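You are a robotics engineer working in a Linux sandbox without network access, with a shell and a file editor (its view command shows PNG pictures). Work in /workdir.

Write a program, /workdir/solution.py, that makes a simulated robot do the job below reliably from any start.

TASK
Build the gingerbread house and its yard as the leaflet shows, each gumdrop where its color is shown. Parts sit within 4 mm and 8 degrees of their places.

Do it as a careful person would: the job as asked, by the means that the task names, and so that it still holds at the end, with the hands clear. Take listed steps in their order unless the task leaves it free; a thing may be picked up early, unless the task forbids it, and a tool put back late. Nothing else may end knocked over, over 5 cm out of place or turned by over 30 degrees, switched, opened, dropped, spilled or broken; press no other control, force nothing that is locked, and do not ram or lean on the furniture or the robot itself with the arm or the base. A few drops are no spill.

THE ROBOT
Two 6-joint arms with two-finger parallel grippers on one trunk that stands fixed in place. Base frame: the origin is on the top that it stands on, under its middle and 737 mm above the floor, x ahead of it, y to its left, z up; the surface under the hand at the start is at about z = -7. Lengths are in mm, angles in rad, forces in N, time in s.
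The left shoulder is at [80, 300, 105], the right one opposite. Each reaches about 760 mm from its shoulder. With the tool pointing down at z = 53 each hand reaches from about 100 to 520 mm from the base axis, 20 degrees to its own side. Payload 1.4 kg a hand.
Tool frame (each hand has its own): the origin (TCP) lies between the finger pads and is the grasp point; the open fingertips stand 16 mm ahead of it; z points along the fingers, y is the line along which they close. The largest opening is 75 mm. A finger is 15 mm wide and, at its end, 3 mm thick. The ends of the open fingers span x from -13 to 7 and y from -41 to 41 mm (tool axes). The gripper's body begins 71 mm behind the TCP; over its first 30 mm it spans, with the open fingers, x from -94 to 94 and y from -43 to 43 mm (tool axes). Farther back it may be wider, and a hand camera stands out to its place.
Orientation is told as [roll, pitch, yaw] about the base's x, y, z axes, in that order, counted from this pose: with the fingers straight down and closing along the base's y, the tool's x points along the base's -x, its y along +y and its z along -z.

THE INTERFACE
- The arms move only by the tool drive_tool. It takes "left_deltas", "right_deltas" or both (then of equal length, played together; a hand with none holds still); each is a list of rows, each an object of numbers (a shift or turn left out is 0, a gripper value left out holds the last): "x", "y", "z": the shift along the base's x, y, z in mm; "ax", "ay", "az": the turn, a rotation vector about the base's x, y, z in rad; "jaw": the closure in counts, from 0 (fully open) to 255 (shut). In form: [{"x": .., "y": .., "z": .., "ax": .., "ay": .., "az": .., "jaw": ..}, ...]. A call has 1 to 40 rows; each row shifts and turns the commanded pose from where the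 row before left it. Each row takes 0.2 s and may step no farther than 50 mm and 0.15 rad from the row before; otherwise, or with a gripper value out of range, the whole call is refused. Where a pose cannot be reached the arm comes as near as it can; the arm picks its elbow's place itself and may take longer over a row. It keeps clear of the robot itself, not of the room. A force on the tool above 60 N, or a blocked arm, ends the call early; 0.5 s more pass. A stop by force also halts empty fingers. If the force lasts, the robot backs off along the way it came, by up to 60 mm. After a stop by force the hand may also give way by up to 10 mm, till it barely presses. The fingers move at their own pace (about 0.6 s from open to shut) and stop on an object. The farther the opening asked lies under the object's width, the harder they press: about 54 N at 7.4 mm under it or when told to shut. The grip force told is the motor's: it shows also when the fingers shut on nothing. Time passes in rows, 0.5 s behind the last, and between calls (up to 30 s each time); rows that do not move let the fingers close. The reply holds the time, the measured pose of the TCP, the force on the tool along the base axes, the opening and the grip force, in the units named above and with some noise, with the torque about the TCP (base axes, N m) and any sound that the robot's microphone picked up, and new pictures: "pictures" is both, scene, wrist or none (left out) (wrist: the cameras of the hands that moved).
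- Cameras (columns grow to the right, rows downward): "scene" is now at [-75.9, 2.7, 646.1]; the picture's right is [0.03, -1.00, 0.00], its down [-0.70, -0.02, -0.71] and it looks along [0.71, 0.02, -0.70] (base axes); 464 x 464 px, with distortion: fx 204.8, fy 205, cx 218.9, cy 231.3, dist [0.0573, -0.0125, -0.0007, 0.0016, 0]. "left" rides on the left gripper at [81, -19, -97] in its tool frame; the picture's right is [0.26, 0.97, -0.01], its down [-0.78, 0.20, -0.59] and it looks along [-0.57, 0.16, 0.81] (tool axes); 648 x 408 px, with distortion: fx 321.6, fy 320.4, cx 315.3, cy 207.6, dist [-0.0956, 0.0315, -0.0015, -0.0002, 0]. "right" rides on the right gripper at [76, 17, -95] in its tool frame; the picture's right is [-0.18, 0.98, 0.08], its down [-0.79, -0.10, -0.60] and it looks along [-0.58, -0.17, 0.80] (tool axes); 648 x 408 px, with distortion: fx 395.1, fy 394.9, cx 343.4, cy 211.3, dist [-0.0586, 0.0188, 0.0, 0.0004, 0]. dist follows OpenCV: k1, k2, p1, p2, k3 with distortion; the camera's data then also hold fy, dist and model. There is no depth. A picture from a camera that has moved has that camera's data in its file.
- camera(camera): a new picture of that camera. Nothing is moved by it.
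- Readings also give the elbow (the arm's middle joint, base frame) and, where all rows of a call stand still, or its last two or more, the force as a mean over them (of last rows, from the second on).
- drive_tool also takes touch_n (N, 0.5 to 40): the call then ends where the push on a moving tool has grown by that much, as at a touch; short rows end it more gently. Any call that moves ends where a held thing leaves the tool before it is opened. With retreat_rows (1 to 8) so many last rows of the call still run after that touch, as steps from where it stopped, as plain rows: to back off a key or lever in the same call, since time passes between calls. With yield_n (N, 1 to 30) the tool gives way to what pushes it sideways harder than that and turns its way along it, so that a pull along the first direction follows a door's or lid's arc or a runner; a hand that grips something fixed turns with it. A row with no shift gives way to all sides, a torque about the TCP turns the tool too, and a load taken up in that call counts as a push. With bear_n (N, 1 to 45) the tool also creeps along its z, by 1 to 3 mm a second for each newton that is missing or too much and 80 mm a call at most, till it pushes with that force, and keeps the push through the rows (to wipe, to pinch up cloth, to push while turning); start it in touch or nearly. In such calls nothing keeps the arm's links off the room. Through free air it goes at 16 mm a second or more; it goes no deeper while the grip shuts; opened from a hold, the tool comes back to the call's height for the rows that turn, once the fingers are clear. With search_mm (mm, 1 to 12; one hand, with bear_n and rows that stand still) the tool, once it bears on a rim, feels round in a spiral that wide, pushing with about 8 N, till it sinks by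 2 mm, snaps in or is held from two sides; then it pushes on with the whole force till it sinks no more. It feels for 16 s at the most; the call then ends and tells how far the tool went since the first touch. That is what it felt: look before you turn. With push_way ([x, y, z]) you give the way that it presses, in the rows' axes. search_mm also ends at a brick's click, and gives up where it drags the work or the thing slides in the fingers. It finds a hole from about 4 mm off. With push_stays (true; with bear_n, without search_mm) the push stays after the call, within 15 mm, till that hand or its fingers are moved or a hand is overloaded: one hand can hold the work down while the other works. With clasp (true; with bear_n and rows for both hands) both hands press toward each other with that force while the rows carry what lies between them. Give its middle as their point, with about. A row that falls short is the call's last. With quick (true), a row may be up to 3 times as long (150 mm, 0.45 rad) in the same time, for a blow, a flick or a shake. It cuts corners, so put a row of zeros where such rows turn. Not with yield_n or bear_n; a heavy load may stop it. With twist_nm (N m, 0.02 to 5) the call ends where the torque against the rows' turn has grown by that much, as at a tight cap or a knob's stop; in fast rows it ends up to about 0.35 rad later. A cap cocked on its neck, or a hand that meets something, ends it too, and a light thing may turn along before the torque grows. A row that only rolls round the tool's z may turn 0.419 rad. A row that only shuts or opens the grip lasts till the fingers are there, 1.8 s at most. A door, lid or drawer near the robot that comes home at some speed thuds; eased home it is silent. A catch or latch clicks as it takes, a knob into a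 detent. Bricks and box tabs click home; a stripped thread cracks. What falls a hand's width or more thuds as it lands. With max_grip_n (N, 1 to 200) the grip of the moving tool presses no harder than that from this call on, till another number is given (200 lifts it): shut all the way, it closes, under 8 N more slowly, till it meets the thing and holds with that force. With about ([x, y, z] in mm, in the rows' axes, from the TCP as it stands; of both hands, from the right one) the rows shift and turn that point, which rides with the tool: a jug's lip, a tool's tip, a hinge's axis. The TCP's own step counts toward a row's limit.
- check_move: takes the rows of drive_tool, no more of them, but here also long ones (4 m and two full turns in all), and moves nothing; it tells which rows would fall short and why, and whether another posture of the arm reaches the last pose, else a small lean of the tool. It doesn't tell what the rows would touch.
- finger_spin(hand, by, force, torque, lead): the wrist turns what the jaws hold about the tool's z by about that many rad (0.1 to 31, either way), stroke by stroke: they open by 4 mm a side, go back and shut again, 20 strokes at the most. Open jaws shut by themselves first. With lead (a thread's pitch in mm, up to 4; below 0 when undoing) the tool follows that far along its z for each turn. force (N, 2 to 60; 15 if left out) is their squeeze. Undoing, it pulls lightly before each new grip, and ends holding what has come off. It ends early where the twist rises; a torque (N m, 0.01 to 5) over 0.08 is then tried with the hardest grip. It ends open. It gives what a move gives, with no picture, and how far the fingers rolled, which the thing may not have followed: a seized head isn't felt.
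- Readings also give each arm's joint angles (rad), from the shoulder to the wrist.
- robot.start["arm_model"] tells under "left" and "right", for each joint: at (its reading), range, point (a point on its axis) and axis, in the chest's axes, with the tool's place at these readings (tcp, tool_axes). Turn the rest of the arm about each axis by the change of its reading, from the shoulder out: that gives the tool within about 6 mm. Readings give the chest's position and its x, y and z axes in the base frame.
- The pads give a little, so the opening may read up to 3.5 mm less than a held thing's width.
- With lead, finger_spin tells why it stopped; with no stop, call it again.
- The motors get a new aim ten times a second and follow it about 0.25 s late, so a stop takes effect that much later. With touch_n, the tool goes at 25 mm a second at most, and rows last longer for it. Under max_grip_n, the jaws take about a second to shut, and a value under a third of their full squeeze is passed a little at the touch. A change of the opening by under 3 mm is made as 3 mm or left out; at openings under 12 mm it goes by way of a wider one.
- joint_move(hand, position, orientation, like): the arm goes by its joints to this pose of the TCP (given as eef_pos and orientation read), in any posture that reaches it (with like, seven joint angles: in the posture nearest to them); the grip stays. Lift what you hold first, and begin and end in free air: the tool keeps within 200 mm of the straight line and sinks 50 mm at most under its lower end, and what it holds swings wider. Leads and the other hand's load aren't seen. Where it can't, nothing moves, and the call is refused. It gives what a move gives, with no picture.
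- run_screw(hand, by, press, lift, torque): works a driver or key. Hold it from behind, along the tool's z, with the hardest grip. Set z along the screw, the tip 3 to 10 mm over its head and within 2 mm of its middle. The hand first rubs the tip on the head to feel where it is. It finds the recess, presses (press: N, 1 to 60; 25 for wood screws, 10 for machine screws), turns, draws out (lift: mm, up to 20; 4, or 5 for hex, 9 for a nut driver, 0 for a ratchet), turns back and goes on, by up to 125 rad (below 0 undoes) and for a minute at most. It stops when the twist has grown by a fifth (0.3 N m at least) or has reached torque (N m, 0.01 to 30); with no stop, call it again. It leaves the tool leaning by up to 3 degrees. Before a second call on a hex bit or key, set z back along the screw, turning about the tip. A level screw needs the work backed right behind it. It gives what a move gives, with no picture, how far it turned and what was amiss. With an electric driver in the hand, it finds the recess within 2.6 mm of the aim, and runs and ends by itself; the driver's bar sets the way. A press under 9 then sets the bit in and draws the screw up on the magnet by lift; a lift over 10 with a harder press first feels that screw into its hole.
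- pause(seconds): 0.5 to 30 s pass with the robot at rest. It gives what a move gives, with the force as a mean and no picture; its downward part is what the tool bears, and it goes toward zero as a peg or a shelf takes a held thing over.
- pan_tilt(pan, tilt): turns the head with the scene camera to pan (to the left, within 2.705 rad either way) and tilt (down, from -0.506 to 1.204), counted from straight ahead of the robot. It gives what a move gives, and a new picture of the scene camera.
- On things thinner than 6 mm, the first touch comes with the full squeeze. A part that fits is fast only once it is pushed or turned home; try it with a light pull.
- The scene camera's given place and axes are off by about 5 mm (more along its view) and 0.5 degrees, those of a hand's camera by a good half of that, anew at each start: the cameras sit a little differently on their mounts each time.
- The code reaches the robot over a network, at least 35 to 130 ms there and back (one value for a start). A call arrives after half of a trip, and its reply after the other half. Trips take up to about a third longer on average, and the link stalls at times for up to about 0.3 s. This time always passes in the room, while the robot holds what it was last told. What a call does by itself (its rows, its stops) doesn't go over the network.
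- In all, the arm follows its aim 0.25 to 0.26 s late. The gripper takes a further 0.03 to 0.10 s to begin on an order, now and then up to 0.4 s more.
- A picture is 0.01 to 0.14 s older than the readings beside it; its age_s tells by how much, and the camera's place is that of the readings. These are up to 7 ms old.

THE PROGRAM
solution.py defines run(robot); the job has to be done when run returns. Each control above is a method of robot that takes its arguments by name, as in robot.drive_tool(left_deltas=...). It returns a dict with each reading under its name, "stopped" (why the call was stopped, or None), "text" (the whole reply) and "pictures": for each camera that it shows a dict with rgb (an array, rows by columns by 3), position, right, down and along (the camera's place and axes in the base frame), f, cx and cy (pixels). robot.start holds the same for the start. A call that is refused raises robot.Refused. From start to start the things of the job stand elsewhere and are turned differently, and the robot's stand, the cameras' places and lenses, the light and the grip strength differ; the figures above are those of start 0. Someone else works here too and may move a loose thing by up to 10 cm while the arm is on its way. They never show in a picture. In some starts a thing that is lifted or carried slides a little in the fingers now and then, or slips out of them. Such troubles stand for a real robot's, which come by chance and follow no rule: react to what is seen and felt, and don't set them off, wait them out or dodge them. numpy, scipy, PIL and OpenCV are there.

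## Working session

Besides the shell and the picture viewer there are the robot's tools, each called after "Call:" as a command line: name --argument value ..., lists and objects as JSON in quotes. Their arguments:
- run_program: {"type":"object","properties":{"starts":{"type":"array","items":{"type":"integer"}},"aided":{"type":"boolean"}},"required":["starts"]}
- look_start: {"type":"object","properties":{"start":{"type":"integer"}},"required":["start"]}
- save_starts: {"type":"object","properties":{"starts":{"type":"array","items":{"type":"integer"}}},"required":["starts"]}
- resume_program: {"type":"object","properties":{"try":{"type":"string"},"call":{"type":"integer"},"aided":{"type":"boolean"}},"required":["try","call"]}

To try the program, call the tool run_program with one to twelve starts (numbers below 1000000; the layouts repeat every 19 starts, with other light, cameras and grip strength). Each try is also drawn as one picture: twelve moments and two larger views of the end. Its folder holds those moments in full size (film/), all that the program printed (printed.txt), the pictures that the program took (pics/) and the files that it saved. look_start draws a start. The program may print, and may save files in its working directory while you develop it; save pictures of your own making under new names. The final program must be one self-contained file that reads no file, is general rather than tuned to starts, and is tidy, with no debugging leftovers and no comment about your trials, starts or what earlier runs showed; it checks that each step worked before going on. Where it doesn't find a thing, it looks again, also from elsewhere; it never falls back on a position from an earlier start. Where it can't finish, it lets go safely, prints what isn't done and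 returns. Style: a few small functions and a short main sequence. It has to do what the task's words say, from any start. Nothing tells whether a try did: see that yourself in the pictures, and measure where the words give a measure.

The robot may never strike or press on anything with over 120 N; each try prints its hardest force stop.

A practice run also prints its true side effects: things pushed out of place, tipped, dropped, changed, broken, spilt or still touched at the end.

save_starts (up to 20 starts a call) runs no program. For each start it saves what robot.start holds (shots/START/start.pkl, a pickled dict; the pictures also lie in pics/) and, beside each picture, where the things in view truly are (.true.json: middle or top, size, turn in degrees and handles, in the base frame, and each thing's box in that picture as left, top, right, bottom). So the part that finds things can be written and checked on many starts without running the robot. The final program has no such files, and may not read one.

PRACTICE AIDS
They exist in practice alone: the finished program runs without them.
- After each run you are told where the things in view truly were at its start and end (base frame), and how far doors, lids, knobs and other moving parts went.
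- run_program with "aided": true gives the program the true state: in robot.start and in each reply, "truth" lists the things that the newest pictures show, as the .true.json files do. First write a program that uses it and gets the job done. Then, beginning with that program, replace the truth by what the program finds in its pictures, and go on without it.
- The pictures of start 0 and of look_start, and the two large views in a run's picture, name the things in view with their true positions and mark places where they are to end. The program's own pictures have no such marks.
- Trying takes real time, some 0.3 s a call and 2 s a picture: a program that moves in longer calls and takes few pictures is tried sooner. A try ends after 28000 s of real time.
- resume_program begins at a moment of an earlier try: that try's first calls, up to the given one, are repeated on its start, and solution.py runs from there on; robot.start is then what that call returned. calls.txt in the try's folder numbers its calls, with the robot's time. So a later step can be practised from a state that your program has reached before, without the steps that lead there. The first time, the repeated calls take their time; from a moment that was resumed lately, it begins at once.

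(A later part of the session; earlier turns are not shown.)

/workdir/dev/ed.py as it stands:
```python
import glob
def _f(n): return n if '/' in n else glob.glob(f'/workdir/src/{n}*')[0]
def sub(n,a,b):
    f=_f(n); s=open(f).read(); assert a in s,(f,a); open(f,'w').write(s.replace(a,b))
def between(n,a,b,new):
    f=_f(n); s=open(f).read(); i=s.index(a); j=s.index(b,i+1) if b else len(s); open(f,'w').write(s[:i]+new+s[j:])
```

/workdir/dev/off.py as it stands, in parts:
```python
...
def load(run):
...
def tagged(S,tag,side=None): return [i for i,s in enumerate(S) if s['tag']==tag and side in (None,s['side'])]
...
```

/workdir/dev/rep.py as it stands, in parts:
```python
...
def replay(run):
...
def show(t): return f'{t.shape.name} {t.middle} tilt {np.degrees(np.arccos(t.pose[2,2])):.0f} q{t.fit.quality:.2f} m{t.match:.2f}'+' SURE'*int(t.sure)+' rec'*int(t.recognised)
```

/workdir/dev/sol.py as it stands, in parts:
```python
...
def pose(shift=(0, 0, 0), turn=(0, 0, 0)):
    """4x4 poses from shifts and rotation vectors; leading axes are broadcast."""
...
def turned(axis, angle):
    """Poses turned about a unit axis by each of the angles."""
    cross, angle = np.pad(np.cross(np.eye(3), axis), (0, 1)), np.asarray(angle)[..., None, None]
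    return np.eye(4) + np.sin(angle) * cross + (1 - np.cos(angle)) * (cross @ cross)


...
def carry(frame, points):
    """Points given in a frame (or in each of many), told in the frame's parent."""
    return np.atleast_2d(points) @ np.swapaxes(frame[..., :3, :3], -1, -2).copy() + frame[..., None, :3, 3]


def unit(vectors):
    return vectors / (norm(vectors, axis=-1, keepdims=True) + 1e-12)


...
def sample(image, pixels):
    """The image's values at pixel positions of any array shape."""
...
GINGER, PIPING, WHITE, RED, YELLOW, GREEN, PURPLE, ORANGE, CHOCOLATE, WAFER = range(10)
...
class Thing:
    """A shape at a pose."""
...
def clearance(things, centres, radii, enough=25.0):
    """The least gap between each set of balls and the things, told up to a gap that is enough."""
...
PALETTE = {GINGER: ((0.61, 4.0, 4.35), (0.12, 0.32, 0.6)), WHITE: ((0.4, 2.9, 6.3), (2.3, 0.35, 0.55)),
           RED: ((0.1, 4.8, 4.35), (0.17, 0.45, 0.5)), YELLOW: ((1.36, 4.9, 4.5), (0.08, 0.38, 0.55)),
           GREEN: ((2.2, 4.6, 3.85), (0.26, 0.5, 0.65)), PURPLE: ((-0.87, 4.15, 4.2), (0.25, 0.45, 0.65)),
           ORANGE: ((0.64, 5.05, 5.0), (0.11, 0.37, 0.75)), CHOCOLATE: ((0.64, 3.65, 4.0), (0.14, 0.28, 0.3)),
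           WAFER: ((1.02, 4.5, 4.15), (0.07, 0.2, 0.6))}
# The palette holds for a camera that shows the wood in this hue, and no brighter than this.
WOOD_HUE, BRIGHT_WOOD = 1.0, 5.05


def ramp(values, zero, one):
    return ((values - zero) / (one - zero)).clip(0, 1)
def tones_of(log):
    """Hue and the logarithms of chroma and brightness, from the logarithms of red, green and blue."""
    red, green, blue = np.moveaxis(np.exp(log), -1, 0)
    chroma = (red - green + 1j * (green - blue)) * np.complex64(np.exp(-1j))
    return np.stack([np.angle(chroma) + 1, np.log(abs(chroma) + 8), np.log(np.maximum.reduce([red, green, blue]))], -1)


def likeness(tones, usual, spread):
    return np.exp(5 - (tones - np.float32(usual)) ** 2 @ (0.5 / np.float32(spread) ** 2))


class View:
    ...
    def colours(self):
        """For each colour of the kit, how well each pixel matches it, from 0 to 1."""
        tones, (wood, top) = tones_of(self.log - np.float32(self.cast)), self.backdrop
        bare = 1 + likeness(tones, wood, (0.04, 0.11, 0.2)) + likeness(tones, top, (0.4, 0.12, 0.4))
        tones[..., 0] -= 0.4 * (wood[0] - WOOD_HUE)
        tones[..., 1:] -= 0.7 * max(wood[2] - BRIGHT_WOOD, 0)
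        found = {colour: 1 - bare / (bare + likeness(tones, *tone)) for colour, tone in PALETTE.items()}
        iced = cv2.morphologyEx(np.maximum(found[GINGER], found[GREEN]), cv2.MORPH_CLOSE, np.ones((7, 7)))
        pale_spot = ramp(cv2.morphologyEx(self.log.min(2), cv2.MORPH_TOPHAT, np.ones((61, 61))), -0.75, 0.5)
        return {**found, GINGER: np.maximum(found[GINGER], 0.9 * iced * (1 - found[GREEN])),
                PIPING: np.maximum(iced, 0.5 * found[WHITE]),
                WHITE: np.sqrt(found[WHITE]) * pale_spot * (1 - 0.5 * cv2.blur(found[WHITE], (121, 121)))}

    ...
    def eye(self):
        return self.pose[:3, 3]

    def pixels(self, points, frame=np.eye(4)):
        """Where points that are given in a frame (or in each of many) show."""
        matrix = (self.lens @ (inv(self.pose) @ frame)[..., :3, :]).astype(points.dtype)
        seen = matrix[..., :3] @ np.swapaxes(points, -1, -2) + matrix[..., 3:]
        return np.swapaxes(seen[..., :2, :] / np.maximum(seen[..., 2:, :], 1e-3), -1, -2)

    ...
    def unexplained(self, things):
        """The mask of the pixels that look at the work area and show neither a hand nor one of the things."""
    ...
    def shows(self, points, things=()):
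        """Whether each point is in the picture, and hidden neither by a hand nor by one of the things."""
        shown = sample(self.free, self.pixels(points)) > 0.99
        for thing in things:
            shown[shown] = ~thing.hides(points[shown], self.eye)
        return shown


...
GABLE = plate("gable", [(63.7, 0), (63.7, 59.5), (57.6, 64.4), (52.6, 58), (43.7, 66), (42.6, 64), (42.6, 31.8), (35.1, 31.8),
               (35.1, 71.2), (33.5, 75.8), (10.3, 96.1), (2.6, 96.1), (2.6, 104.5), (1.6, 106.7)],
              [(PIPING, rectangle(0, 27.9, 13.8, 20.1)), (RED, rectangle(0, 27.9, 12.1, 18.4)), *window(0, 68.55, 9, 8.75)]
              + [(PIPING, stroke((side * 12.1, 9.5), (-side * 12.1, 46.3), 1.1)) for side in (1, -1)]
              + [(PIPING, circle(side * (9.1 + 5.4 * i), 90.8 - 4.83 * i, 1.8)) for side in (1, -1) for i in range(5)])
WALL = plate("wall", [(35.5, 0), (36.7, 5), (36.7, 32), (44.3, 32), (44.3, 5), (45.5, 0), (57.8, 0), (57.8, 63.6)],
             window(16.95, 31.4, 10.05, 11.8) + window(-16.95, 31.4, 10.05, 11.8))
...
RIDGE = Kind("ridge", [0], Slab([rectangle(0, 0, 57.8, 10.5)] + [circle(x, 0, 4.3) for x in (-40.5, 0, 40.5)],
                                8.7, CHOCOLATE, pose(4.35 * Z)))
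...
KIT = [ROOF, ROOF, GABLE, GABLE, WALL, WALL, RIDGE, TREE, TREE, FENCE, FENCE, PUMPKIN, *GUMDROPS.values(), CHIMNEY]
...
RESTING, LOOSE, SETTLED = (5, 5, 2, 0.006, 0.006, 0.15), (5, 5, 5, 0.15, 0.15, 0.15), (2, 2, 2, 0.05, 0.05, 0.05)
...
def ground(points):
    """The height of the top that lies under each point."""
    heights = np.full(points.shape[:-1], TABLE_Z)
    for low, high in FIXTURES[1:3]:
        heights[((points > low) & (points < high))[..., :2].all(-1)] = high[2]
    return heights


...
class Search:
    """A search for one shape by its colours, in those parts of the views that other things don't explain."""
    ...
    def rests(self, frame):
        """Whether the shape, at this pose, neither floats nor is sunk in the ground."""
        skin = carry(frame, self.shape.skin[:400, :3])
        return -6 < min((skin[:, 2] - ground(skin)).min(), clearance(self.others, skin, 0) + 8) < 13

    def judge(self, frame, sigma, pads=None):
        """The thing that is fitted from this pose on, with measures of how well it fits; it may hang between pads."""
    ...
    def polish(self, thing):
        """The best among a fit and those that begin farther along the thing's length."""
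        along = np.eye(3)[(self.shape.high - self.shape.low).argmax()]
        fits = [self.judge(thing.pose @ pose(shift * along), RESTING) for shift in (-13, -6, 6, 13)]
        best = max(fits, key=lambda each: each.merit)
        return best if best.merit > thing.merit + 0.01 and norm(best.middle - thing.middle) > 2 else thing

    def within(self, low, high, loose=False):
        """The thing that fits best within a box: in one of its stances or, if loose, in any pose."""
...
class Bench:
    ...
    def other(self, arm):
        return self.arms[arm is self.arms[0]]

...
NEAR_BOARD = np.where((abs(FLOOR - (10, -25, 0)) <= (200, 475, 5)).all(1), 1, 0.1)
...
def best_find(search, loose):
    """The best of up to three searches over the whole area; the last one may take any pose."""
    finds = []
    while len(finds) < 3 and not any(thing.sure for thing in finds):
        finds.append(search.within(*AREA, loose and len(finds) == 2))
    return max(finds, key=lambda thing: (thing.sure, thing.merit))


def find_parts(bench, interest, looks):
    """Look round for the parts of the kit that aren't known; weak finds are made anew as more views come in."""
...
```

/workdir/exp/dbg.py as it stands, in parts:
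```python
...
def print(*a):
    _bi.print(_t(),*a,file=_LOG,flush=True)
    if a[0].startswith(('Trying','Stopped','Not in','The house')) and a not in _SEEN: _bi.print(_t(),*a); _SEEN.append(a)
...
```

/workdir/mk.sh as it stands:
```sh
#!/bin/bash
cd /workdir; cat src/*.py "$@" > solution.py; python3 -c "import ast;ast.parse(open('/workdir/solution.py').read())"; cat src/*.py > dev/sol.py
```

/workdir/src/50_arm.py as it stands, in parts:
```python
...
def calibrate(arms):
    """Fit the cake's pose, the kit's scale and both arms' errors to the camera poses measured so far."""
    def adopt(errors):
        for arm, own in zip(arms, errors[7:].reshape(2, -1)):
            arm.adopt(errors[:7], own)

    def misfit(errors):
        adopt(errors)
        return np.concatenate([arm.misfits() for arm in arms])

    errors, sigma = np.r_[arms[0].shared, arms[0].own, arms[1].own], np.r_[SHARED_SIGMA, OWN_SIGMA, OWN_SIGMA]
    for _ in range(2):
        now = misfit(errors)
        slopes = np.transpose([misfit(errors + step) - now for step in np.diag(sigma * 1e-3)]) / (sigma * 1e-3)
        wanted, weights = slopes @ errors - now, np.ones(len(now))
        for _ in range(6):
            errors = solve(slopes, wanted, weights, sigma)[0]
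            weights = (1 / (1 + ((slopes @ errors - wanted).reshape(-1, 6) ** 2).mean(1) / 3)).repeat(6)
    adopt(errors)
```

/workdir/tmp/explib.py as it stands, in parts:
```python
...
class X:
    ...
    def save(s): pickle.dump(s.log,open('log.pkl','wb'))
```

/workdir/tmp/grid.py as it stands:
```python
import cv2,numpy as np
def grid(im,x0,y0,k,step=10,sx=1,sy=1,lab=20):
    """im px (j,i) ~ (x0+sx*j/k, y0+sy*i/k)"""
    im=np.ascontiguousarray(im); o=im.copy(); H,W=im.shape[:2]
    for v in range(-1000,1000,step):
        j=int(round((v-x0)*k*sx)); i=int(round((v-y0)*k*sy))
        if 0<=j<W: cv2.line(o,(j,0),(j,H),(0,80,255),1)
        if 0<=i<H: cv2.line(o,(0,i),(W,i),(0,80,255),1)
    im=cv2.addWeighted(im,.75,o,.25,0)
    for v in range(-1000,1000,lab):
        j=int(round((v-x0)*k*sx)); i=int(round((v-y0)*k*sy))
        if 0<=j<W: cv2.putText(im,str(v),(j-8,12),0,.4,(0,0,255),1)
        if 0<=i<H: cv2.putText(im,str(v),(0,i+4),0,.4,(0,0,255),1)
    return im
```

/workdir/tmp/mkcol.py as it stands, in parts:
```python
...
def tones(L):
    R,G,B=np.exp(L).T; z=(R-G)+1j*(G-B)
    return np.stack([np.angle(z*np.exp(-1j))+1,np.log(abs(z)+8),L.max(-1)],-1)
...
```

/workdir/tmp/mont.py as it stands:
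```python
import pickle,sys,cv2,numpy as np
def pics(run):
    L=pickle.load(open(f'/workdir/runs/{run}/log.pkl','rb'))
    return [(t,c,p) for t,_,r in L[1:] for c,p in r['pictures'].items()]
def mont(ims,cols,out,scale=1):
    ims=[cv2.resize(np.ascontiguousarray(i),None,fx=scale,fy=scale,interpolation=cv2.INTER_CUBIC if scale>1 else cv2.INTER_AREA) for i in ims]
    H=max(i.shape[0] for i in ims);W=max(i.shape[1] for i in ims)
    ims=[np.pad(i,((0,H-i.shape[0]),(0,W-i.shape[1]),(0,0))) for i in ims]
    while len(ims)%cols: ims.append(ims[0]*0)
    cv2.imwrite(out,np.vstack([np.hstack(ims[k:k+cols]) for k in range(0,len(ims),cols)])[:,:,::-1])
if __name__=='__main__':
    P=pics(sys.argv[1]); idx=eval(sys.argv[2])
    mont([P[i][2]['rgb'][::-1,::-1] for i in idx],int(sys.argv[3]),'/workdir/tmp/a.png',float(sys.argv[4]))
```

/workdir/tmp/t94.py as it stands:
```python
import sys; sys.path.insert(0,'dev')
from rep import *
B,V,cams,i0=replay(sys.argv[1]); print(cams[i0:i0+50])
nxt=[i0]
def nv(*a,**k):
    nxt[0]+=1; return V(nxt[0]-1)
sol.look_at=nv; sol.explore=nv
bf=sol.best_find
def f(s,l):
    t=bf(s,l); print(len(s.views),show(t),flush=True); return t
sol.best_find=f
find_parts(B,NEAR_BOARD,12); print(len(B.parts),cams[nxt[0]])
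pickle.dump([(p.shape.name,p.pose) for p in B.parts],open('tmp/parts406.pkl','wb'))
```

View /workdir/tmp/a.png

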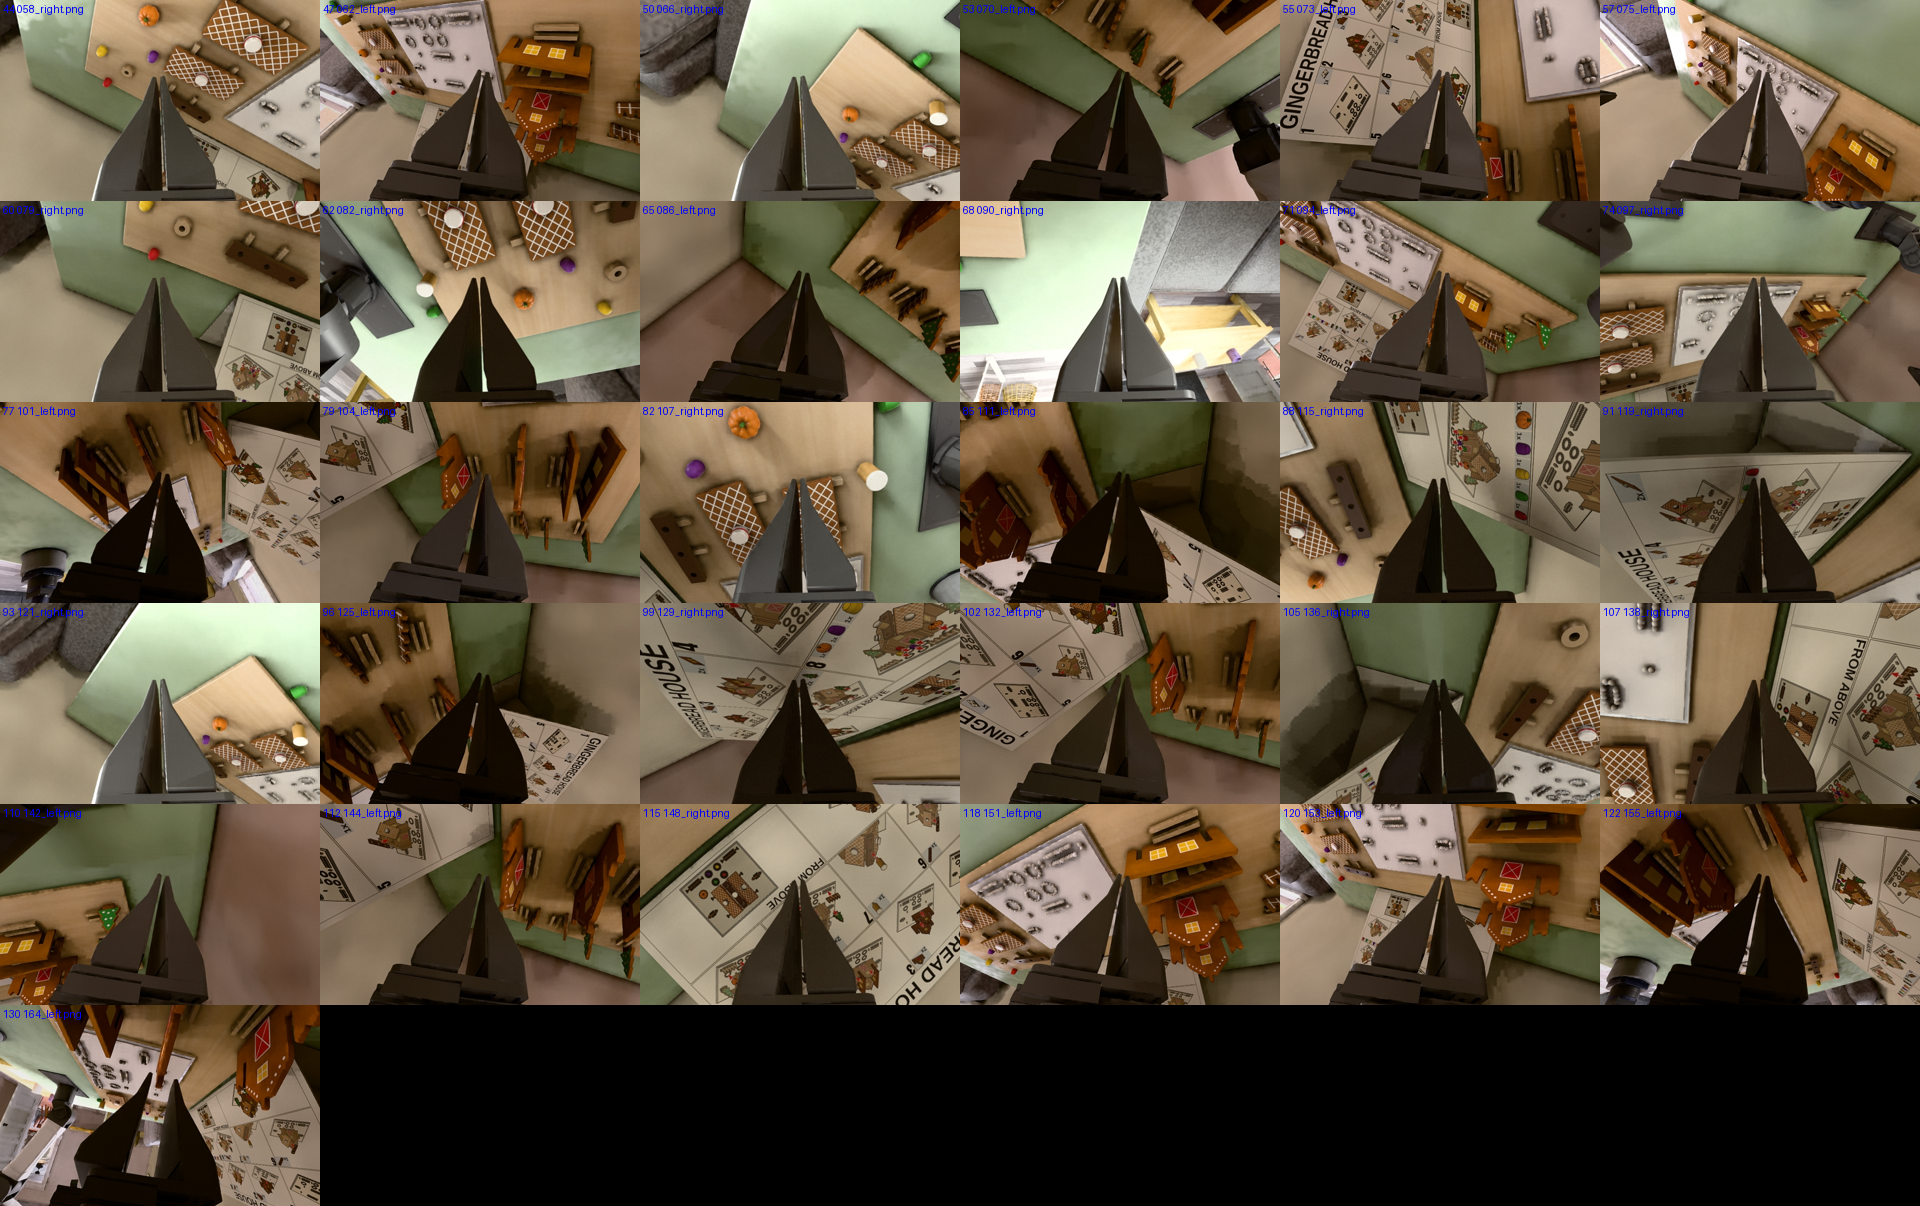

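```bash
cd /workdir && cat > tmp/t95.py <<'EOF'
import sys; sys.path.insert(0,'dev')
from rep import *
B,V,cams,i0=replay('064_start406'); print(B.arms[0].cast,B.arms[0].backdrop)
B.parts=[Thing(next(k for k in KIT if k.name==n),p) for n,p in pickle.load(open('tmp/parts406.pkl','rb'))]
w1=next(p for p in B.parts if p.shape is WALL)
views=[V(i) for i in range(i0,i0+25)]
S=Search(WALL,views,B.parts)
w2=max((S.judge(pose((-35,dy,0))@w1.pose@turned(Z,-0.16),RESTING) for dy in (-10,-5,0)),key=lambda t:t.merit); print(show(w2))
ims=[]
for v in views:
    out=[]
    for w in (w2,w1,next(p for p in B.parts if p.shape is GABLE)):
        sk=w.shape.skin[:600]; P=carry(w.pose,sk[:,:3]); sh=v.shows(P,B.parts+[w2])&(sk[:,7]==GINGER)&(((v.eye-P)*(sk[:,3:6]@w.pose[:3,:3].T)).sum(1)>0)
        if sh.sum()>40: out.append((np.median(tones_of(sample(v.log,v.pixels(P[sh]))-v.cast),0),'%.2f'%sample(v.colours[GINGER],v.pixels(P[sh])).mean()))
        else: out.append(('-',))
    print(v.call,v.arm.side,*[x for o in out for x in o])
    if v.call in (47,57,77,79,110,112): ims.append(np.hstack([v.rgb,np.uint8(np.dstack([v.colours[GINGER]]*3)*255)])[::2,::2])
Image.fromarray(np.vstack([np.hstack(ims[i:i+2]) for i in range(0,6,2)])).save('tmp/a.png')
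pickle.dump([(p.shape.name,p.pose) for p in B.parts+[w2]],open('tmp/parts406b.pkl','wb'))
EOF
OMP_NUM_THREADS=1 timeout 280 python3 tmp/t95.py | grep -v "\- - -"
```

```text
left 9 9 [1.04 3.81 4.98]
right 9 9 [0.93 3.72 4.78]
[ 0.08 -0.02 -0.06] [array([1.04, 3.81, 4.98], dtype=float32), array([2.3 , 3.67, 5.21], dtype=float32)]
wall [-45.05 222.21  23.64] tilt 0 q0.52 m-0.02 rec
47 left [0.93 4.45 4.82] 0.64 [0.82 3.97 4.31] 0.92 [0.77 4.17 4.55] 0.96
53 left [0.5  3.43 3.75] 0.54 - -
57 left [0.92 4.46 4.85] 0.59 [0.84 4.03 4.41] 0.91 [0.8  4.2  4.64] 0.88
71 left [0.92 4.39 4.79] 0.60 - -
74 right [0.84 4.27 4.79] 0.78 [0.81 3.91 4.34] 0.79 [0.65 4.05 4.67] 0.93
77 left [0.49 3.37 3.71] 0.53 [0.4  3.44 3.74] 0.52 [0.45 3.48 3.85] 0.74
79 left [0.48 3.29 3.56] 0.36 [0.46 3.39 3.7 ] 0.59 [0.79 4.27 4.71] 0.95
85 left - - [0.39 3.58 3.87] 0.66
96 left [0.35 3.16 3.46] 0.34 [0.28 3.32 3.59] 0.36 [0.67 3.52 3.89] 0.62
102 left - - [0.69 3.69 4.06] 0.86
110 left [0.9  4.27 4.67] 0.75 [0.76 3.73 4.07] 0.92 [0.77 4.13 4.64] 0.89
112 left - [0.31 3.41 3.66] 0.37 [0.37 3.53 3.8 ] 0.65
```

View /workdir/tmp/a.png

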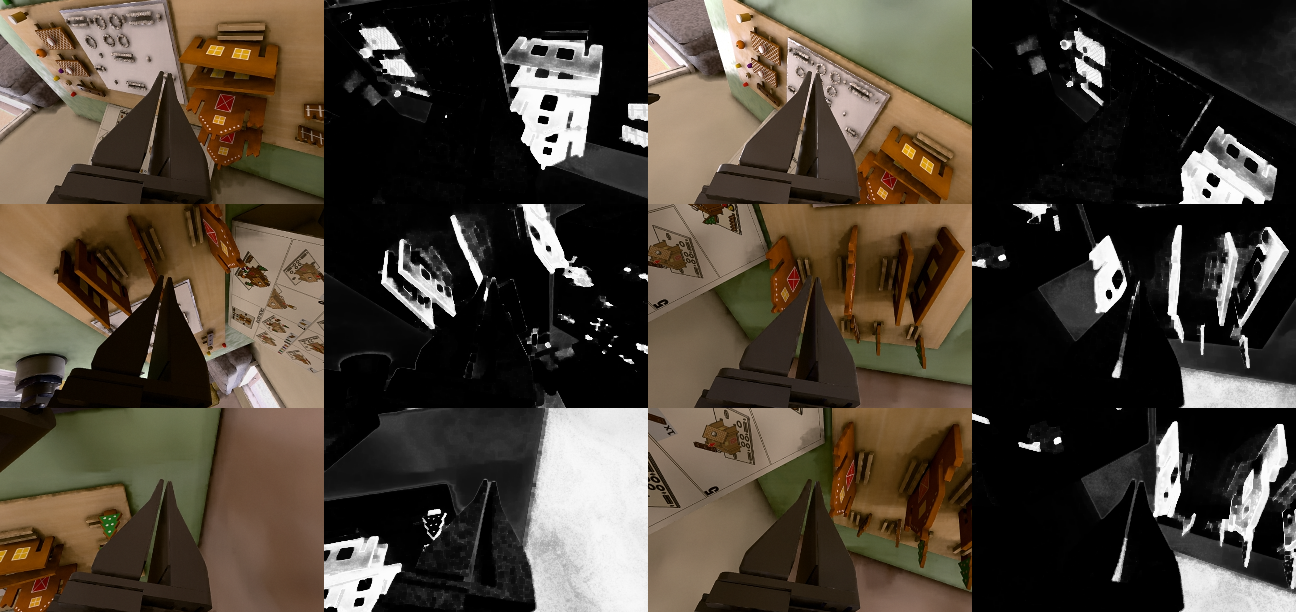

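```bash
cd /workdir && cat > tmp/t96.py <<'EOF'
import sys; sys.path.insert(0,'dev')
from rep import *
def mk(l): return [Thing(next(k for k in KIT if k.name==n),p) for n,p in l]
out={}
for run in sys.argv[2:]:
    if run=='064_start406':
        B,V,cams,i0=replay(run); parts=mk(pickle.load(open('tmp/parts406b.pkl','rb'))); views=[V(i) for i in range(i0,i0+16)]
    else:
        B,S,V=load(run); parts=mk(S[next(i for i,s in enumerate(S) if s['tag'].startswith('take'))]['parts'])
        views=[V(i) for i in tagged(S,'survey')[:14]]
    pos,neg=[],[]
    for v in views:
        t=tones_of(v.log-np.float32(v.cast)); wood,top=v.backdrop
        bare=1+likeness(t,wood,(0.04,0.11,0.2))+likeness(t,top,(0.4,0.12,0.4))
        t[...,0]-=0.4*(wood[0]-1); t[...,1:]-=0.7*max(wood[2]-5.05,0); t=np.dstack([t,bare]).astype(np.float32)
        for w in parts:
            if w.shape not in (GABLE,WALL): continue
            sk=w.shape.skin[:400]; P=carry(w.pose,sk[:,:3]); sh=v.shows(P,parts)&(sk[:,7]==GINGER)&((unit(v.eye-P)*(sk[:,3:6]@w.pose[:3,:3].T)).sum(1)>0.3)
            if sh.sum()>20:
                c,r=np.int32(v.pixels(P[sh]).round()).T; pos.append(np.c_[t[r,c],np.full(len(c),w.shape is WALL)])
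        m=cv2.erode(v.unexplained(parts),np.ones((7,7)))>0; neg.append(t[m][::25])
    out[run]=(np.vstack(pos),np.vstack(neg))
pickle.dump(out,open(sys.argv[1],'wb'))
EOF
export OMP_NUM_THREADS=1; (timeout 200 python3 tmp/t96.py tmp/g1.pkl 064_start406 054_start222 054_start301 054_start302 054_start303 054_start305 054_start307 055_start310 055_start311 055_start312 055_start313 056_start314 > tmp/o1.txt 2>&1 &  timeout 200 python3 tmp/t96.py tmp/g2.pkl 056_start315 056_start316 056_start317 057_start319 057_start323 057_start325 057_start327 057_start328 061_start23 061_start331 061_start334 061_start339 > tmp/o2.txt 2>&1; wait); cat tmp/o1.txt tmp/o2.txt
cat > tmp/t97.py <<'EOF'
import sys; sys.path.insert(0,'dev')
from off import *
from scipy.optimize import minimize
D={**pickle.load(open('tmp/g1.pkl','rb')),**pickle.load(open('tmp/g2.pkl','rb'))}
def old(t): return likeness(t[:,:3],*PALETTE[GINGER])
def new(t,p):
    f=t[:,:3]-np.outer(t[:,2]-4.2,(p[5],p[6],0))
    return likeness(np.float32(f),(p[0],p[1],4.2),(p[2],p[3],p[4]))
def pr(l,t): return l/(l+t[:,3])
def loss(p):
    return sum((1-pr(np.maximum(old(P),new(P,p)),P)).mean()+8*pr(np.maximum(old(N[::6]),new(N[::6],p)),N[::6]).mean() for P,N in D.values())
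r=minimize(loss,[0.62,3.85,0.08,0.06,0.5,0.3,0.9],method='Nelder-Mead',options=dict(maxfev=500)); print(np.round(r.x,3).tolist(),r.fun)
for k,(P,N) in D.items():
    W=P[P[:,4]>0]
    print(k,*['%.2f %.2f %.3f |'%(pr(f(P),P).mean(),pr(f(W),W).mean(),pr(f(N),N).mean()) for f in (old,lambda t:np.maximum(old(t),new(t,r.x)),lambda t:np.maximum(old(t),new(t,[0.62,3.85,0.09,0.06,0.6,0.3,0.9])))])
EOF
timeout 200 python3 tmp/t97.py
```

```text
left 9 9 [1.04 3.81 4.98]
right 9 9 [0.93 3.72 4.78]
[0.569, 3.872, 0.118, 0.095, 7.283, 0.365, 0.847] 5.510815620422363
064_start406 0.69 0.62 0.010 | 0.92 0.91 0.010 | 0.84 0.82 0.010 |
054_start222 0.91 0.89 0.028 | 0.94 0.93 0.028 | 0.93 0.91 0.028 |
054_start301 0.81 0.82 0.011 | 0.91 0.90 0.013 | 0.88 0.88 0.011 |
054_start302 0.78 0.83 0.007 | 0.87 0.88 0.008 | 0.83 0.86 0.007 |
054_start303 0.88 0.87 0.046 | 0.90 0.88 0.046 | 0.89 0.88 0.046 |
054_start305 0.91 0.89 0.004 | 0.94 0.93 0.004 | 0.93 0.92 0.004 |
054_start307 0.88 0.87 0.003 | 0.92 0.91 0.003 | 0.89 0.88 0.003 |
055_start310 0.86 0.88 0.002 | 0.87 0.90 0.002 | 0.86 0.89 0.002 |
055_start311 0.78 0.83 0.026 | 0.88 0.94 0.026 | 0.85 0.90 0.026 |
055_start312 0.83 0.83 0.003 | 0.88 0.88 0.004 | 0.87 0.87 0.003 |
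055_start313 0.88 0.88 0.013 | 0.90 0.90 0.013 | 0.89 0.89 0.013 |
056_start314 0.84 0.80 0.008 | 0.89 0.86 0.008 | 0.88 0.85 0.008 |
056_start315 0.90 0.92 0.029 | 0.92 0.92 0.029 | 0.91 0.92 0.029 |
056_start316 0.82 0.88 0.006 | 0.88 0.93 0.006 | 0.87 0.91 0.006 |
056_start317 0.80 0.81 0.012 | 0.91 0.91 0.013 | 0.85 0.85 0.012 |
057_start319 0.82 0.79 0.032 | 0.86 0.83 0.032 | 0.85 0.82 0.032 |
057_start323 0.88 0.95 0.016 | 0.96 0.98 0.017 | 0.95 0.97 0.016 |
057_start325 0.93 0.95 0.006 | 0.96 0.97 0.006 | 0.94 0.96 0.006 |
057_start327 0.77 0.84 0.001 | 0.85 0.89 0.001 | 0.83 0.88 0.001 |
057_start328 0.60 0.54 0.056 | 0.62 0.56 0.059 | 0.62 0.56 0.058 |
061_start23 0.87 0.86 0.020 | 0.93 0.90 0.020 | 0.92 0.89 0.020 |
061_start331 0.88 0.89 0.005 | 0.89 0.89 0.005 | 0.89 0.89 0.005 |
061_start334 0.86 0.87 0.005 | 0.88 0.89 0.005 | 0.87 0.88 0.005 |
061_start339 0.91 0.89 0.005 | 0.92 0.90 0.005 | 0.91 0.90 0.005 |
```

```bash
cd /workdir && PYTHONPATH=dev python3 - <<'EOF'
from ed import *
sub('20', '''WOOD_HUE, BRIGHT_WOOD = 1.0, 5.05
''', '''WOOD_HUE, BRIGHT_WOOD = 1.0, 5.05
# From deep shade to full light, the gingerbread's tone runs along a line: a tone on it, its width, and its direction.
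GINGER_LINE = np.float32([(0.57, 3.87, 4.2), (0.115, 0.095, 1), (0.365, 0.85, 1)])
''')
sub('20', '''        found = {colour: 1 - bare / (bare + likeness(tones, *tone)) for colour, tone in PALETTE.items()}
''', '''        alike, (usual, width, shading) = {colour: likeness(tones, *tone) for colour, tone in PALETTE.items()}, GINGER_LINE
        alike[GINGER] = np.maximum(alike[GINGER], likeness(tones - (tones[..., 2:] - usual[2]) * shading, usual, width))
        found = {colour: 1 - bare / (bare + each) for colour, each in alike.items()}
''')
sub('45', '''        """Whether the shape, at this pose, neither floats nor is sunk in the ground."""
        skin = carry(frame, self.shape.skin[:400, :3])
        return -6 < min((skin[:, 2] - ground(skin)).min(), clearance(self.others, skin, 0) + 8) < 13
''', '''        """Whether the shape, at this pose, neither floats, nor is sunk in the ground, nor lies where its twin is."""
        skin, middle = carry(frame, self.shape.skin[:400, :3]), carry(frame, self.shape.middle)
        taken = any(other.shape is self.shape and norm(other.middle - middle) < 4.5 for other in self.others)
        return not taken and -6 < min((skin[:, 2] - ground(skin)).min(), clearance(self.others, skin, 0) + 8) < 13
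''')
sub('65', '''        for _ in range(2):
            find_parts(bench, NEAR_BOARD, 12)
            if len(bench.parts) >= len(KIT) - 2:
''', '''        for unseen in (0, 2):
            find_parts(bench, NEAR_BOARD, 12)
            if len(bench.parts) >= len(KIT) - unseen:
''')
EOF
./mk.sh; export OMP_NUM_THREADS=1; (timeout 280 python3 tmp/t94.py 064_start406 > tmp/o1.txt 2>&1 & timeout 280 python3 tmp/t94.py 063_start404 > tmp/o2.txt 2>&1; wait); cat tmp/o1.txt tmp/o2.txt
python3 - <<'EOF'
import pickle,numpy as np
np.set_printoptions(precision=2,suppress=True)
P,N=pickle.load(open('tmp/g2.pkl','rb'))['057_start328']
for lo in np.arange(3,5.4,0.3):
    s=P[(P[:,2]>lo)&(P[:,2]<lo+.3)]
    if len(s): print(len(s),np.median(s,0),s.std(0)[:2])
EOF
```

```text
left 9 9 [1.04 3.81 4.98]
right 9 9 [0.93 3.72 4.78]
[47, 50, 53, 55, 57, 60, 62, 65, 68, 71, 74, 77, 79, 82, 85, 88, 91, 93, 96, 99, 102, 105, 107, 110, 112, 115, 118, 120, 122, 130, 146, 147, 150, 151, 160, 161, 164, 166, 168, 176, 192, 193, 198, 199, 202, 203, 213, 214, 217, 219]
12 roof [ -48.26 -209.89    9.09] tilt 0 q0.63 m0.69 SURE rec
12 roof [  41.81 -226.73    9.2 ] tilt 0 q0.61 m0.65 SURE rec
12 gable [ 57.01 219.4   45.51] tilt 0 q0.66 m0.77 SURE rec
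12 gable [157.   228.29  45.77] tilt 0 q0.69 m0.72 SURE rec
12 wall [-24.41 225.02  22.33] tilt 0 q0.33 m0.70 SURE rec
12 wall [-29.39 228.56  21.95] tilt 0 q0.35 m0.68 SURE rec
12 ridge [ 127.06 -216.13    2.89] tilt 0 q0.67 m0.51 SURE rec
12 tree [-78.79 390.62  27.26] tilt 0 q0.53 m0.58 SURE rec
12 tree [  3.98 366.55  27.1 ] tilt 0 q0.53 m0.53 SURE rec
12 fence [ 49.49 366.19   8.66] tilt 0 q0.63 m0.76 SURE rec
12 fence [117.18 373.55   8.75] tilt 0 q0.67 m0.66 SURE rec
12 pumpkin [  -1.26 -341.61    5.44] tilt 0 q0.55 m0.65 SURE rec
12 red gumdrop [ 187.19 -369.8    -4.73] tilt 0 q0.58 m0.73 SURE rec
12 yellow gumdrop [ 107.35 -393.15   -1.44] tilt 92 q0.53 m0.73 SURE rec
12 green gumdrop [-142.13 -331.35  -12.28] tilt 92 q0.63 m0.78 SURE rec
12 purple gumdrop [  62.87 -309.3     1.54] tilt 0 q0.62 m0.71 SURE rec
12 chimney [-109.71 -270.36   12.22] tilt 0 q0.49 m0.62 SURE rec
16 wall [-42.67 221.3   32.11] tilt 0 q0.36 m0.58 SURE rec
16 wall [-10.99 226.12  23.57] tilt 0 q0.64 m0.68 SURE rec
16 chimney [-110.47 -270.83   12.72] tilt 0 q0.49 m0.63 SURE rec
19 wall [-44.89 222.15  23.77] tilt 0 q0.57 m0.54 SURE rec
19 chimney [-110.2  -270.95   12.87] tilt 0 q0.50 m0.64 SURE rec
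17 99
left 9 9 [1.   3.73 5.24]
right 9 9 [0.88 4.07 5.12]
[46, 49, 52, 55, 58, 60, 63, 65, 68, 70, 72, 75, 77, 79, 81, 84, 87, 90, 93, 96, 99, 101, 104, 107, 110, 113, 115, 118, 121, 124, 126, 133, 145, 146, 152, 153, 161, 162, 165, 167, 169, 176, 191, 192, 198, 199, 205, 206, 218, 219]
12 roof [ -63.62 -235.99    9.07] tilt 0 q0.60 m0.76 SURE rec
12 roof [  17.28 -240.84    6.54] tilt 0 q0.55 m0.78 SURE rec
12 gable [ 72.   231.39  45.9 ] tilt 0 q0.61 m0.70 SURE rec
12 gable [ 64.82 242.13   1.18] tilt 90 q0.26 m0.59 rec
12 wall [-62.04 231.54  22.03] tilt 0 q0.62 m0.72 SURE rec
12 wall [  6.03 231.64  22.44] tilt 0 q0.66 m0.59 SURE rec
12 ridge [103.78 236.28  15.09] tilt 0 q0.33 m0.46 SURE rec
12 tree [-40.19 367.68  26.58] tilt 0 q0.58 m0.65 SURE rec
12 tree [  5.11 367.98  26.7 ] tilt 0 q0.57 m0.61 SURE rec
12 fence [125.03 365.86   7.87] tilt 0 q0.67 m0.75 SURE rec
12 fence [ 133.41 -237.68   -8.18] tilt 90 q0.24 m0.54 rec
12 pumpkin [  75.66 -329.71    0.45] tilt 0 q0.49 m0.74 SURE rec
12 red gumdrop [ 132.68 -412.78   -1.16] tilt 92 q0.58 m0.70 SURE rec
12 yellow gumdrop [188.13 -89.01   3.21] tilt 0 q0.56 m0.59 SURE rec
12 green gumdrop [ -63.78 -475.9   -11.66] tilt 92 q0.41 m0.66 SURE rec
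12 purple gumdrop [ 145.69 -152.63    0.38] tilt 0 q0.58 m0.60 SURE rec
12 chimney [ 154.84 -275.34    7.75] tilt 0 q0.42 m0.67 SURE rec
17 gable [125.97 228.06  44.35] tilt 0 q0.55 m0.70 SURE rec
17 ridge [ 124.21 -218.25   -0.91] tilt 0 q0.50 m0.15 SURE rec
17 fence [ 72.6  383.12   8.08] tilt 0 q0.61 m0.60 SURE rec
17 pumpkin [  74.03 -330.41    3.09] tilt 0 q0.49 m0.75 SURE rec
17 green gumdrop [ -66.23 -473.3   -10.89] tilt 92 q0.59 m0.70 SURE rec
17 chimney [ 149.34 -278.6    13.23] tilt 0 q0.46 m0.65 SURE rec
17 90
9 [0.36 2.81 3.13 1.   1.  ] [0.44 0.1 ]
18 [0.5  3.17 3.47 1.   0.  ] [0.26 0.1 ]
60 [0.65 3.45 3.8  1.   0.  ] [0.09 0.09]
133 [0.77 3.67 4.08 1.   0.  ] [0.11 0.1 ]
224 [0.82 3.95 4.37 1.   0.  ] [0.1  0.15]
500 [0.82 4.18 4.65 1.   1.  ] [0.34 0.27]
206 [ 1.    3.94  4.93 39.51  1.  ] [0.12 0.23]
253 [ 1.    3.94  5.21 33.71  1.  ] [0.03 0.05]
```

```bash
cd /workdir && cp tmp/parts406.pkl tmp/partsX.pkl && python3 - <<'EOF'
import re
s=open('tmp/t96.py').read()
s=s.replace("if w.shape not in (GABLE,WALL): continue","if w.shape is not RIDGE: continue").replace("sk[:,7]==GINGER","sk[:,7]==CHOCOLATE").replace("w.shape is WALL","True")
s=s.replace("""    else:
        B,S,V=load""","""    elif run=='063_start404':
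        B,V,cams,i0=replay(run); views=[V(i) for i in range(i0,i0+28)]; views=[v for v in views if v.arm.side=='right']
        r=Search(RIDGE,views,[]).within(np.array((80,-290,-10)),np.array((160,-150,10))); print(show(r)); parts=[r]
    else:
        B,S,V=load""")
s=s.replace("    out[run]=(np.vstack(pos),np.vstack(neg))","    if pos: out[run]=(np.vstack(pos),np.vstack(neg))")
open('tmp/t98.py','w').write(s)
s=open('tmp/t97.py').read().replace('g1.pkl','c1.pkl').replace('g2.pkl','c2.pkl').replace('PALETTE[GINGER]','PALETTE[CHOCOLATE]').replace('[0.62,3.85,0.08,0.06,0.5,0.3,0.9]','[0.68,3.75,0.1,0.1,0.5,0.1,0.8]').replace('[0.62,3.85,0.09,0.06,0.6,0.3,0.9]','[0.6,3.73,0.1,0.1,9,0.2,0.85]')
open('tmp/t99.py','w').write(s)
EOF
export OMP_NUM_THREADS=1; (timeout 200 python3 tmp/t98.py tmp/c1.pkl 063_start404 064_start406 054_start222 054_start301 054_start302 054_start303 054_start305 054_start307 055_start310 055_start311 055_start312 055_start313 056_start314 > tmp/o1.txt 2>&1 &  timeout 200 python3 tmp/t98.py tmp/c2.pkl 056_start315 056_start316 056_start317 057_start319 057_start323 057_start325 057_start327 057_start328 061_start23 061_start331 061_start334 061_start339 > tmp/o2.txt 2>&1; wait); cat tmp/o1.txt tmp/o2.txt; timeout 200 python3 tmp/t99.py
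```

```text
left 9 9 [1.   3.73 5.24]
right 9 9 [0.88 4.07 5.12]
ridge [ 117.38 -228.31    5.23] tilt 0 q0.56 m0.02 rec
left 9 9 [1.04 3.81 4.98]
right 9 9 [0.93 3.72 4.78]
[0.835, 3.888, 0.077, 0.295, 0.217, -0.119, 0.391] 6.672667980194092
063_start404 0.50 0.50 0.009 | 0.69 0.69 0.012 | 0.70 0.70 0.038 |
064_start406 0.79 0.79 0.020 | 0.82 0.82 0.022 | 0.80 0.80 0.021 |
054_start222 0.88 0.88 0.016 | 0.90 0.90 0.016 | 0.92 0.92 0.016 |
054_start301 0.92 0.92 0.019 | 0.95 0.95 0.022 | 0.93 0.93 0.020 |
054_start302 0.87 0.87 0.012 | 0.91 0.91 0.013 | 0.88 0.88 0.012 |
054_start303 0.72 0.72 0.016 | 0.76 0.76 0.017 | 0.74 0.74 0.016 |
054_start305 0.74 0.74 0.006 | 0.75 0.75 0.006 | 0.75 0.75 0.007 |
054_start307 0.77 0.77 0.005 | 0.79 0.79 0.005 | 0.79 0.79 0.006 |
055_start310 0.76 0.76 0.006 | 0.79 0.79 0.006 | 0.77 0.77 0.007 |
055_start311 0.93 0.93 0.006 | 0.95 0.95 0.006 | 0.94 0.94 0.007 |
055_start312 0.85 0.85 0.010 | 0.86 0.86 0.011 | 0.86 0.86 0.012 |
055_start313 0.88 0.88 0.006 | 0.93 0.93 0.007 | 0.92 0.92 0.006 |
056_start314 0.61 0.61 0.009 | 0.63 0.63 0.009 | 0.62 0.62 0.009 |
056_start316 0.73 0.73 0.005 | 0.77 0.77 0.005 | 0.74 0.74 0.005 |
056_start317 0.81 0.81 0.017 | 0.88 0.88 0.019 | 0.82 0.82 0.019 |
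057_start319 0.68 0.68 0.020 | 0.74 0.74 0.021 | 0.69 0.69 0.020 |
057_start323 0.83 0.83 0.015 | 0.87 0.87 0.018 | 0.85 0.85 0.016 |
057_start325 0.82 0.82 0.012 | 0.83 0.83 0.012 | 0.82 0.82 0.013 |
057_start327 0.59 0.59 0.001 | 0.67 0.67 0.001 | 0.64 0.64 0.001 |
057_start328 0.73 0.73 0.032 | 0.78 0.78 0.039 | 0.74 0.74 0.051 |
061_start23 0.84 0.84 0.024 | 0.88 0.88 0.025 | 0.84 0.84 0.024 |
061_start331 0.90 0.90 0.004 | 0.91 0.91 0.004 | 0.90 0.90 0.005 |
061_start334 0.87 0.87 0.003 | 0.88 0.88 0.003 | 0.89 0.89 0.003 |
061_start339 0.82 0.82 0.004 | 0.83 0.83 0.004 | 0.84 0.84 0.004 |
```

```bash
cd /workdir && cat > tmp/t100.py <<'EOF'
import sys; sys.path.insert(0,'dev')
from off import *
from scipy.optimize import minimize
D={**pickle.load(open('tmp/c1.pkl','rb')),**pickle.load(open('tmp/c2.pkl','rb'))}
def pr(p,t): l=likeness(t[:,:3],p[:3],p[3:]); return l/(l+t[:,3])
def loss(p): return sum(2*(1-pr(p,P).mean())**2+8*pr(p,N[::6]).mean() for P,N in D.values())
p0=np.ravel(PALETTE[CHOCOLATE])
r=minimize(loss,p0,method='Nelder-Mead',options=dict(maxfev=500))
for p in (p0,r.x,np.array([0.68,3.8,4.15,0.14,0.3,0.3])):
    print(p,'%.2f'%loss(p)); print(np.array([pr(p,P).mean() for P,N in D.values()])); print(np.array([100*pr(p,N).mean() for P,N in D.values()]))
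EOF
OMP_NUM_THREADS=1 python3 tmp/t100.py
```

```text
[0.64 3.65 4.   0.14 0.28 0.3 ] 4.98
[0.5  0.79 0.88 0.92 0.87 0.72 0.74 0.77 0.76 0.93 0.85 0.88 0.61 0.73 0.81 0.68 0.83 0.82 0.59 0.73 0.84 0.9  0.87 0.82]
[0.88 2.04 1.61 1.86 1.21 1.64 0.63 0.54 0.62 0.63 1.03 0.65 0.89 0.52 1.74 1.96 1.55 1.19 0.14 3.15 2.39 0.44 0.34 0.38]
[0.68 3.82 4.15 0.12 0.29 0.24] 4.39
[0.6  0.73 0.9  0.9  0.85 0.71 0.71 0.76 0.73 0.9  0.83 0.91 0.59 0.7  0.76 0.68 0.83 0.78 0.62 0.7  0.8  0.84 0.83 0.8 ]
[0.88 1.05 1.04 1.3  0.75 1.04 0.26 0.19 0.2  0.18 0.41 0.39 0.47 0.27 1.12 1.47 1.07 0.46 0.04 2.8  1.84 0.18 0.19 0.14]
[0.68 3.8  4.15 0.14 0.3  0.3 ] 6.00
[0.71 0.8  0.94 0.94 0.9  0.76 0.76 0.79 0.81 0.93 0.86 0.94 0.65 0.78 0.86 0.75 0.89 0.83 0.67 0.8  0.91 0.9  0.87 0.84]
[1.69 3.52 3.24 3.18 2.69 4.19 0.94 0.94 1.05 1.46 1.24 1.44 1.81 1.15 3.32 3.9  3.06 1.98 0.38 5.36 3.79 1.23 0.61 1.08]
```

```bash
cd /workdir && PYTHONPATH=dev python3 - <<'EOF'
from ed import *
sub('20', 'CHOCOLATE: ((0.64, 3.65, 4.0), (0.14, 0.28, 0.3))', 'CHOCOLATE: ((0.68, 3.83, 4.16), (0.12, 0.3, 0.27))')
EOF
./mk.sh; mkdir -p tmp/vold tmp/vnew tmp/vpol; cat old/src_064/*.py > tmp/vold/sol.py; cat src/*.py > tmp/vnew/sol.py
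python3 - <<'EOF'
s=open('/workdir/tmp/vnew/sol.py').read()
a='''        """The best among a fit and those that begin farther along the thing's length."""
        along = np.eye(3)[(self.shape.high - self.shape.low).argmax()]
        fits = [self.judge(thing.pose @ pose(shift * along), RESTING) for shift in (-13, -6, 6, 13)]
'''
b='''        """The best among a fit and those that begin farther along the thing's length or, if it is weak, on any side."""
        ways = np.eye(3)[(self.shape.low - self.shape.high).argsort()[:1 if thing.fit.quality > 0.42 else 3]]
        fits = [self.judge(thing.pose @ pose(shift * way), RESTING) for way in ways for shift in (-13, -6, 6, 13)]
'''
assert a in s; s=s.replace(a,b)
a='''    return max(finds, key=lambda thing: (thing.sure, thing.merit))
'''
b='''    return search.polish(max(finds, key=lambda thing: (thing.sure, thing.merit)))
'''
assert a in s; s=s.replace(a,b)
open('/workdir/tmp/vpol/sol.py','w').write(s)
EOF
cat > tmp/t101.py <<'EOF'
import sys; sys.path.insert(0,sys.argv[1]); import sol; sys.path.insert(0,'dev')
from rep import *
def mk(l): return [Thing(next(k for k in KIT if k.name==n),p) for n,p in l]
for run in sys.argv[2:]:
    t0=time.time()
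    if run=='064_start406':
        B,V,cams,i0=replay(run); parts=mk(pickle.load(open('tmp/parts406b.pkl','rb'))); views=[V(i) for i in range(i0,i0+12)]
    else:
        B,S,V=load(run); parts=[p for s in S if s['tag'].startswith('take') for p in mk(s['parts'])]
        views=[V(i) for i in tagged(S,'survey')[:12]]
    B.parts=[]; bad=[]; qs=[]
    for kind in KIT:
        t=best_find(Search(kind,views,B.parts),False)
        d=min([norm(p.middle-t.middle) for p in parts if p.shape is kind]+[999])
        if t.recognised: B.parts.append(t)
        qs.append(t.fit.quality)
        if d>8 or not t.recognised: bad.append(f'{kind.name[:4]} d{d:.0f} q{t.fit.quality:.2f} m{t.match:.2f}'+'S'*int(t.sure)+'r'*int(t.recognised))
    print(run[9:],'%.0fs q%.3f'%(time.time()-t0,np.mean(qs)),*bad,sep='; ',flush=True)
EOF
export OMP_NUM_THREADS=1; R1="064_start406 054_start301 054_start302 055_start311 056_start314 056_start317 057_start319"; R2="057_start327 057_start328 061_start23 061_start331 061_start334 054_start303 054_start222"
(for v in vold vnew vpol; do echo $v; timeout 180 python3 tmp/t101.py tmp/$v $R1; done > tmp/o1.txt 2>&1 & for v in vold vnew vpol; do echo $v; timeout 180 python3 tmp/t101.py tmp/$v $R2; done > tmp/o2.txt 2>&1; wait); cat tmp/o1.txt tmp/o2.txt | grep -v "^left\|^right"
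```

```text
vold
406; 16s q0.523; wall d29 q0.23 m0.18; wall d19 q0.27 m0.18; fenc d114 q0.23 m0.37
301; 9s q0.512; gabl d24 q0.26 m0.44r
302; 9s q0.569; gabl d34 q0.30 m0.30r
311; 8s q0.541
314; 8s q0.551; ridg d16 q0.63 m0.61Sr
317; 9s q0.532; roof d10 q0.47 m0.70Sr; gabl d10 q0.33 m0.41r
319; 9s q0.542; chim d298 q0.15 m0.45
vnew
406; 14s q0.568; wall d14 q0.33 m0.70Sr; wall d17 q0.35 m0.68Sr
301; 9s q0.513; gabl d55 q0.27 m0.61r; tree d119 q0.39 m0.50Sr
302; 8s q0.579; fenc d9 q0.33 m0.57Sr
311; 8s q0.550
314; 9s q0.556; ridg d15 q0.65 m0.66Sr
317; 9s q0.541; gabl d15 q0.32 m0.56Sr; ridg d11 q0.60 m0.39Sr
319; 10s q0.532; ridg d13 q0.47 m0.55Sr; chim d299 q0.14 m0.43
vpol
406; 19s q0.568; wall d14 q0.33 m0.70Sr; wall d17 q0.35 m0.68Sr
301; 13s q0.518; gabl d55 q0.27 m0.61r; tree d117 q0.48 m0.41Sr
302; 11s q0.585
311; 11s q0.557
314; 11s q0.556; ridg d16 q0.65 m0.68Sr
317; 12s q0.543
319; 11s q0.547; chim d298 q0.15 m0.44
vold
327; 10s q0.464; gabl d120 q0.29 m0.36r; wall d97 q0.39 m0.39Sr; tree d134 q0.43 m0.10Sr
328; 9s q0.566
23; 9s q0.460
331; 9s q0.455
334; 10s q0.547; gabl d25 q0.24 m0.50r; fenc d94 q0.22 m0.57r; chim d432 q0.12 m0.46
303; 8s q0.531
222; 8s q0.609
vnew
327; 8s q0.500; ridg d14 q0.46 m0.55Sr
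328; 8s q0.589
23; 9s q0.460
331; 9s q0.446; pump d9 q0.25 m0.30
334; 10s q0.532; gabl d47 q0.28 m0.59r; wall d64 q0.35 m0.45Sr; tree d11 q0.48 m0.54Sr; fenc d109 q0.24 m0.71r; chim d351 q0.15 m0.39
303; 9s q0.536
222; 9s q0.616
vpol
327; 13s q0.499
328; 11s q0.580
23; 14s q0.460
331; 13s q0.444
334; 14s q0.564; gabl d55 q0.29 m0.57r; fenc d111 q0.28 m0.69r; chim d349 q0.17 m0.39
303; 12s q0.535
222; 11s q0.618
```

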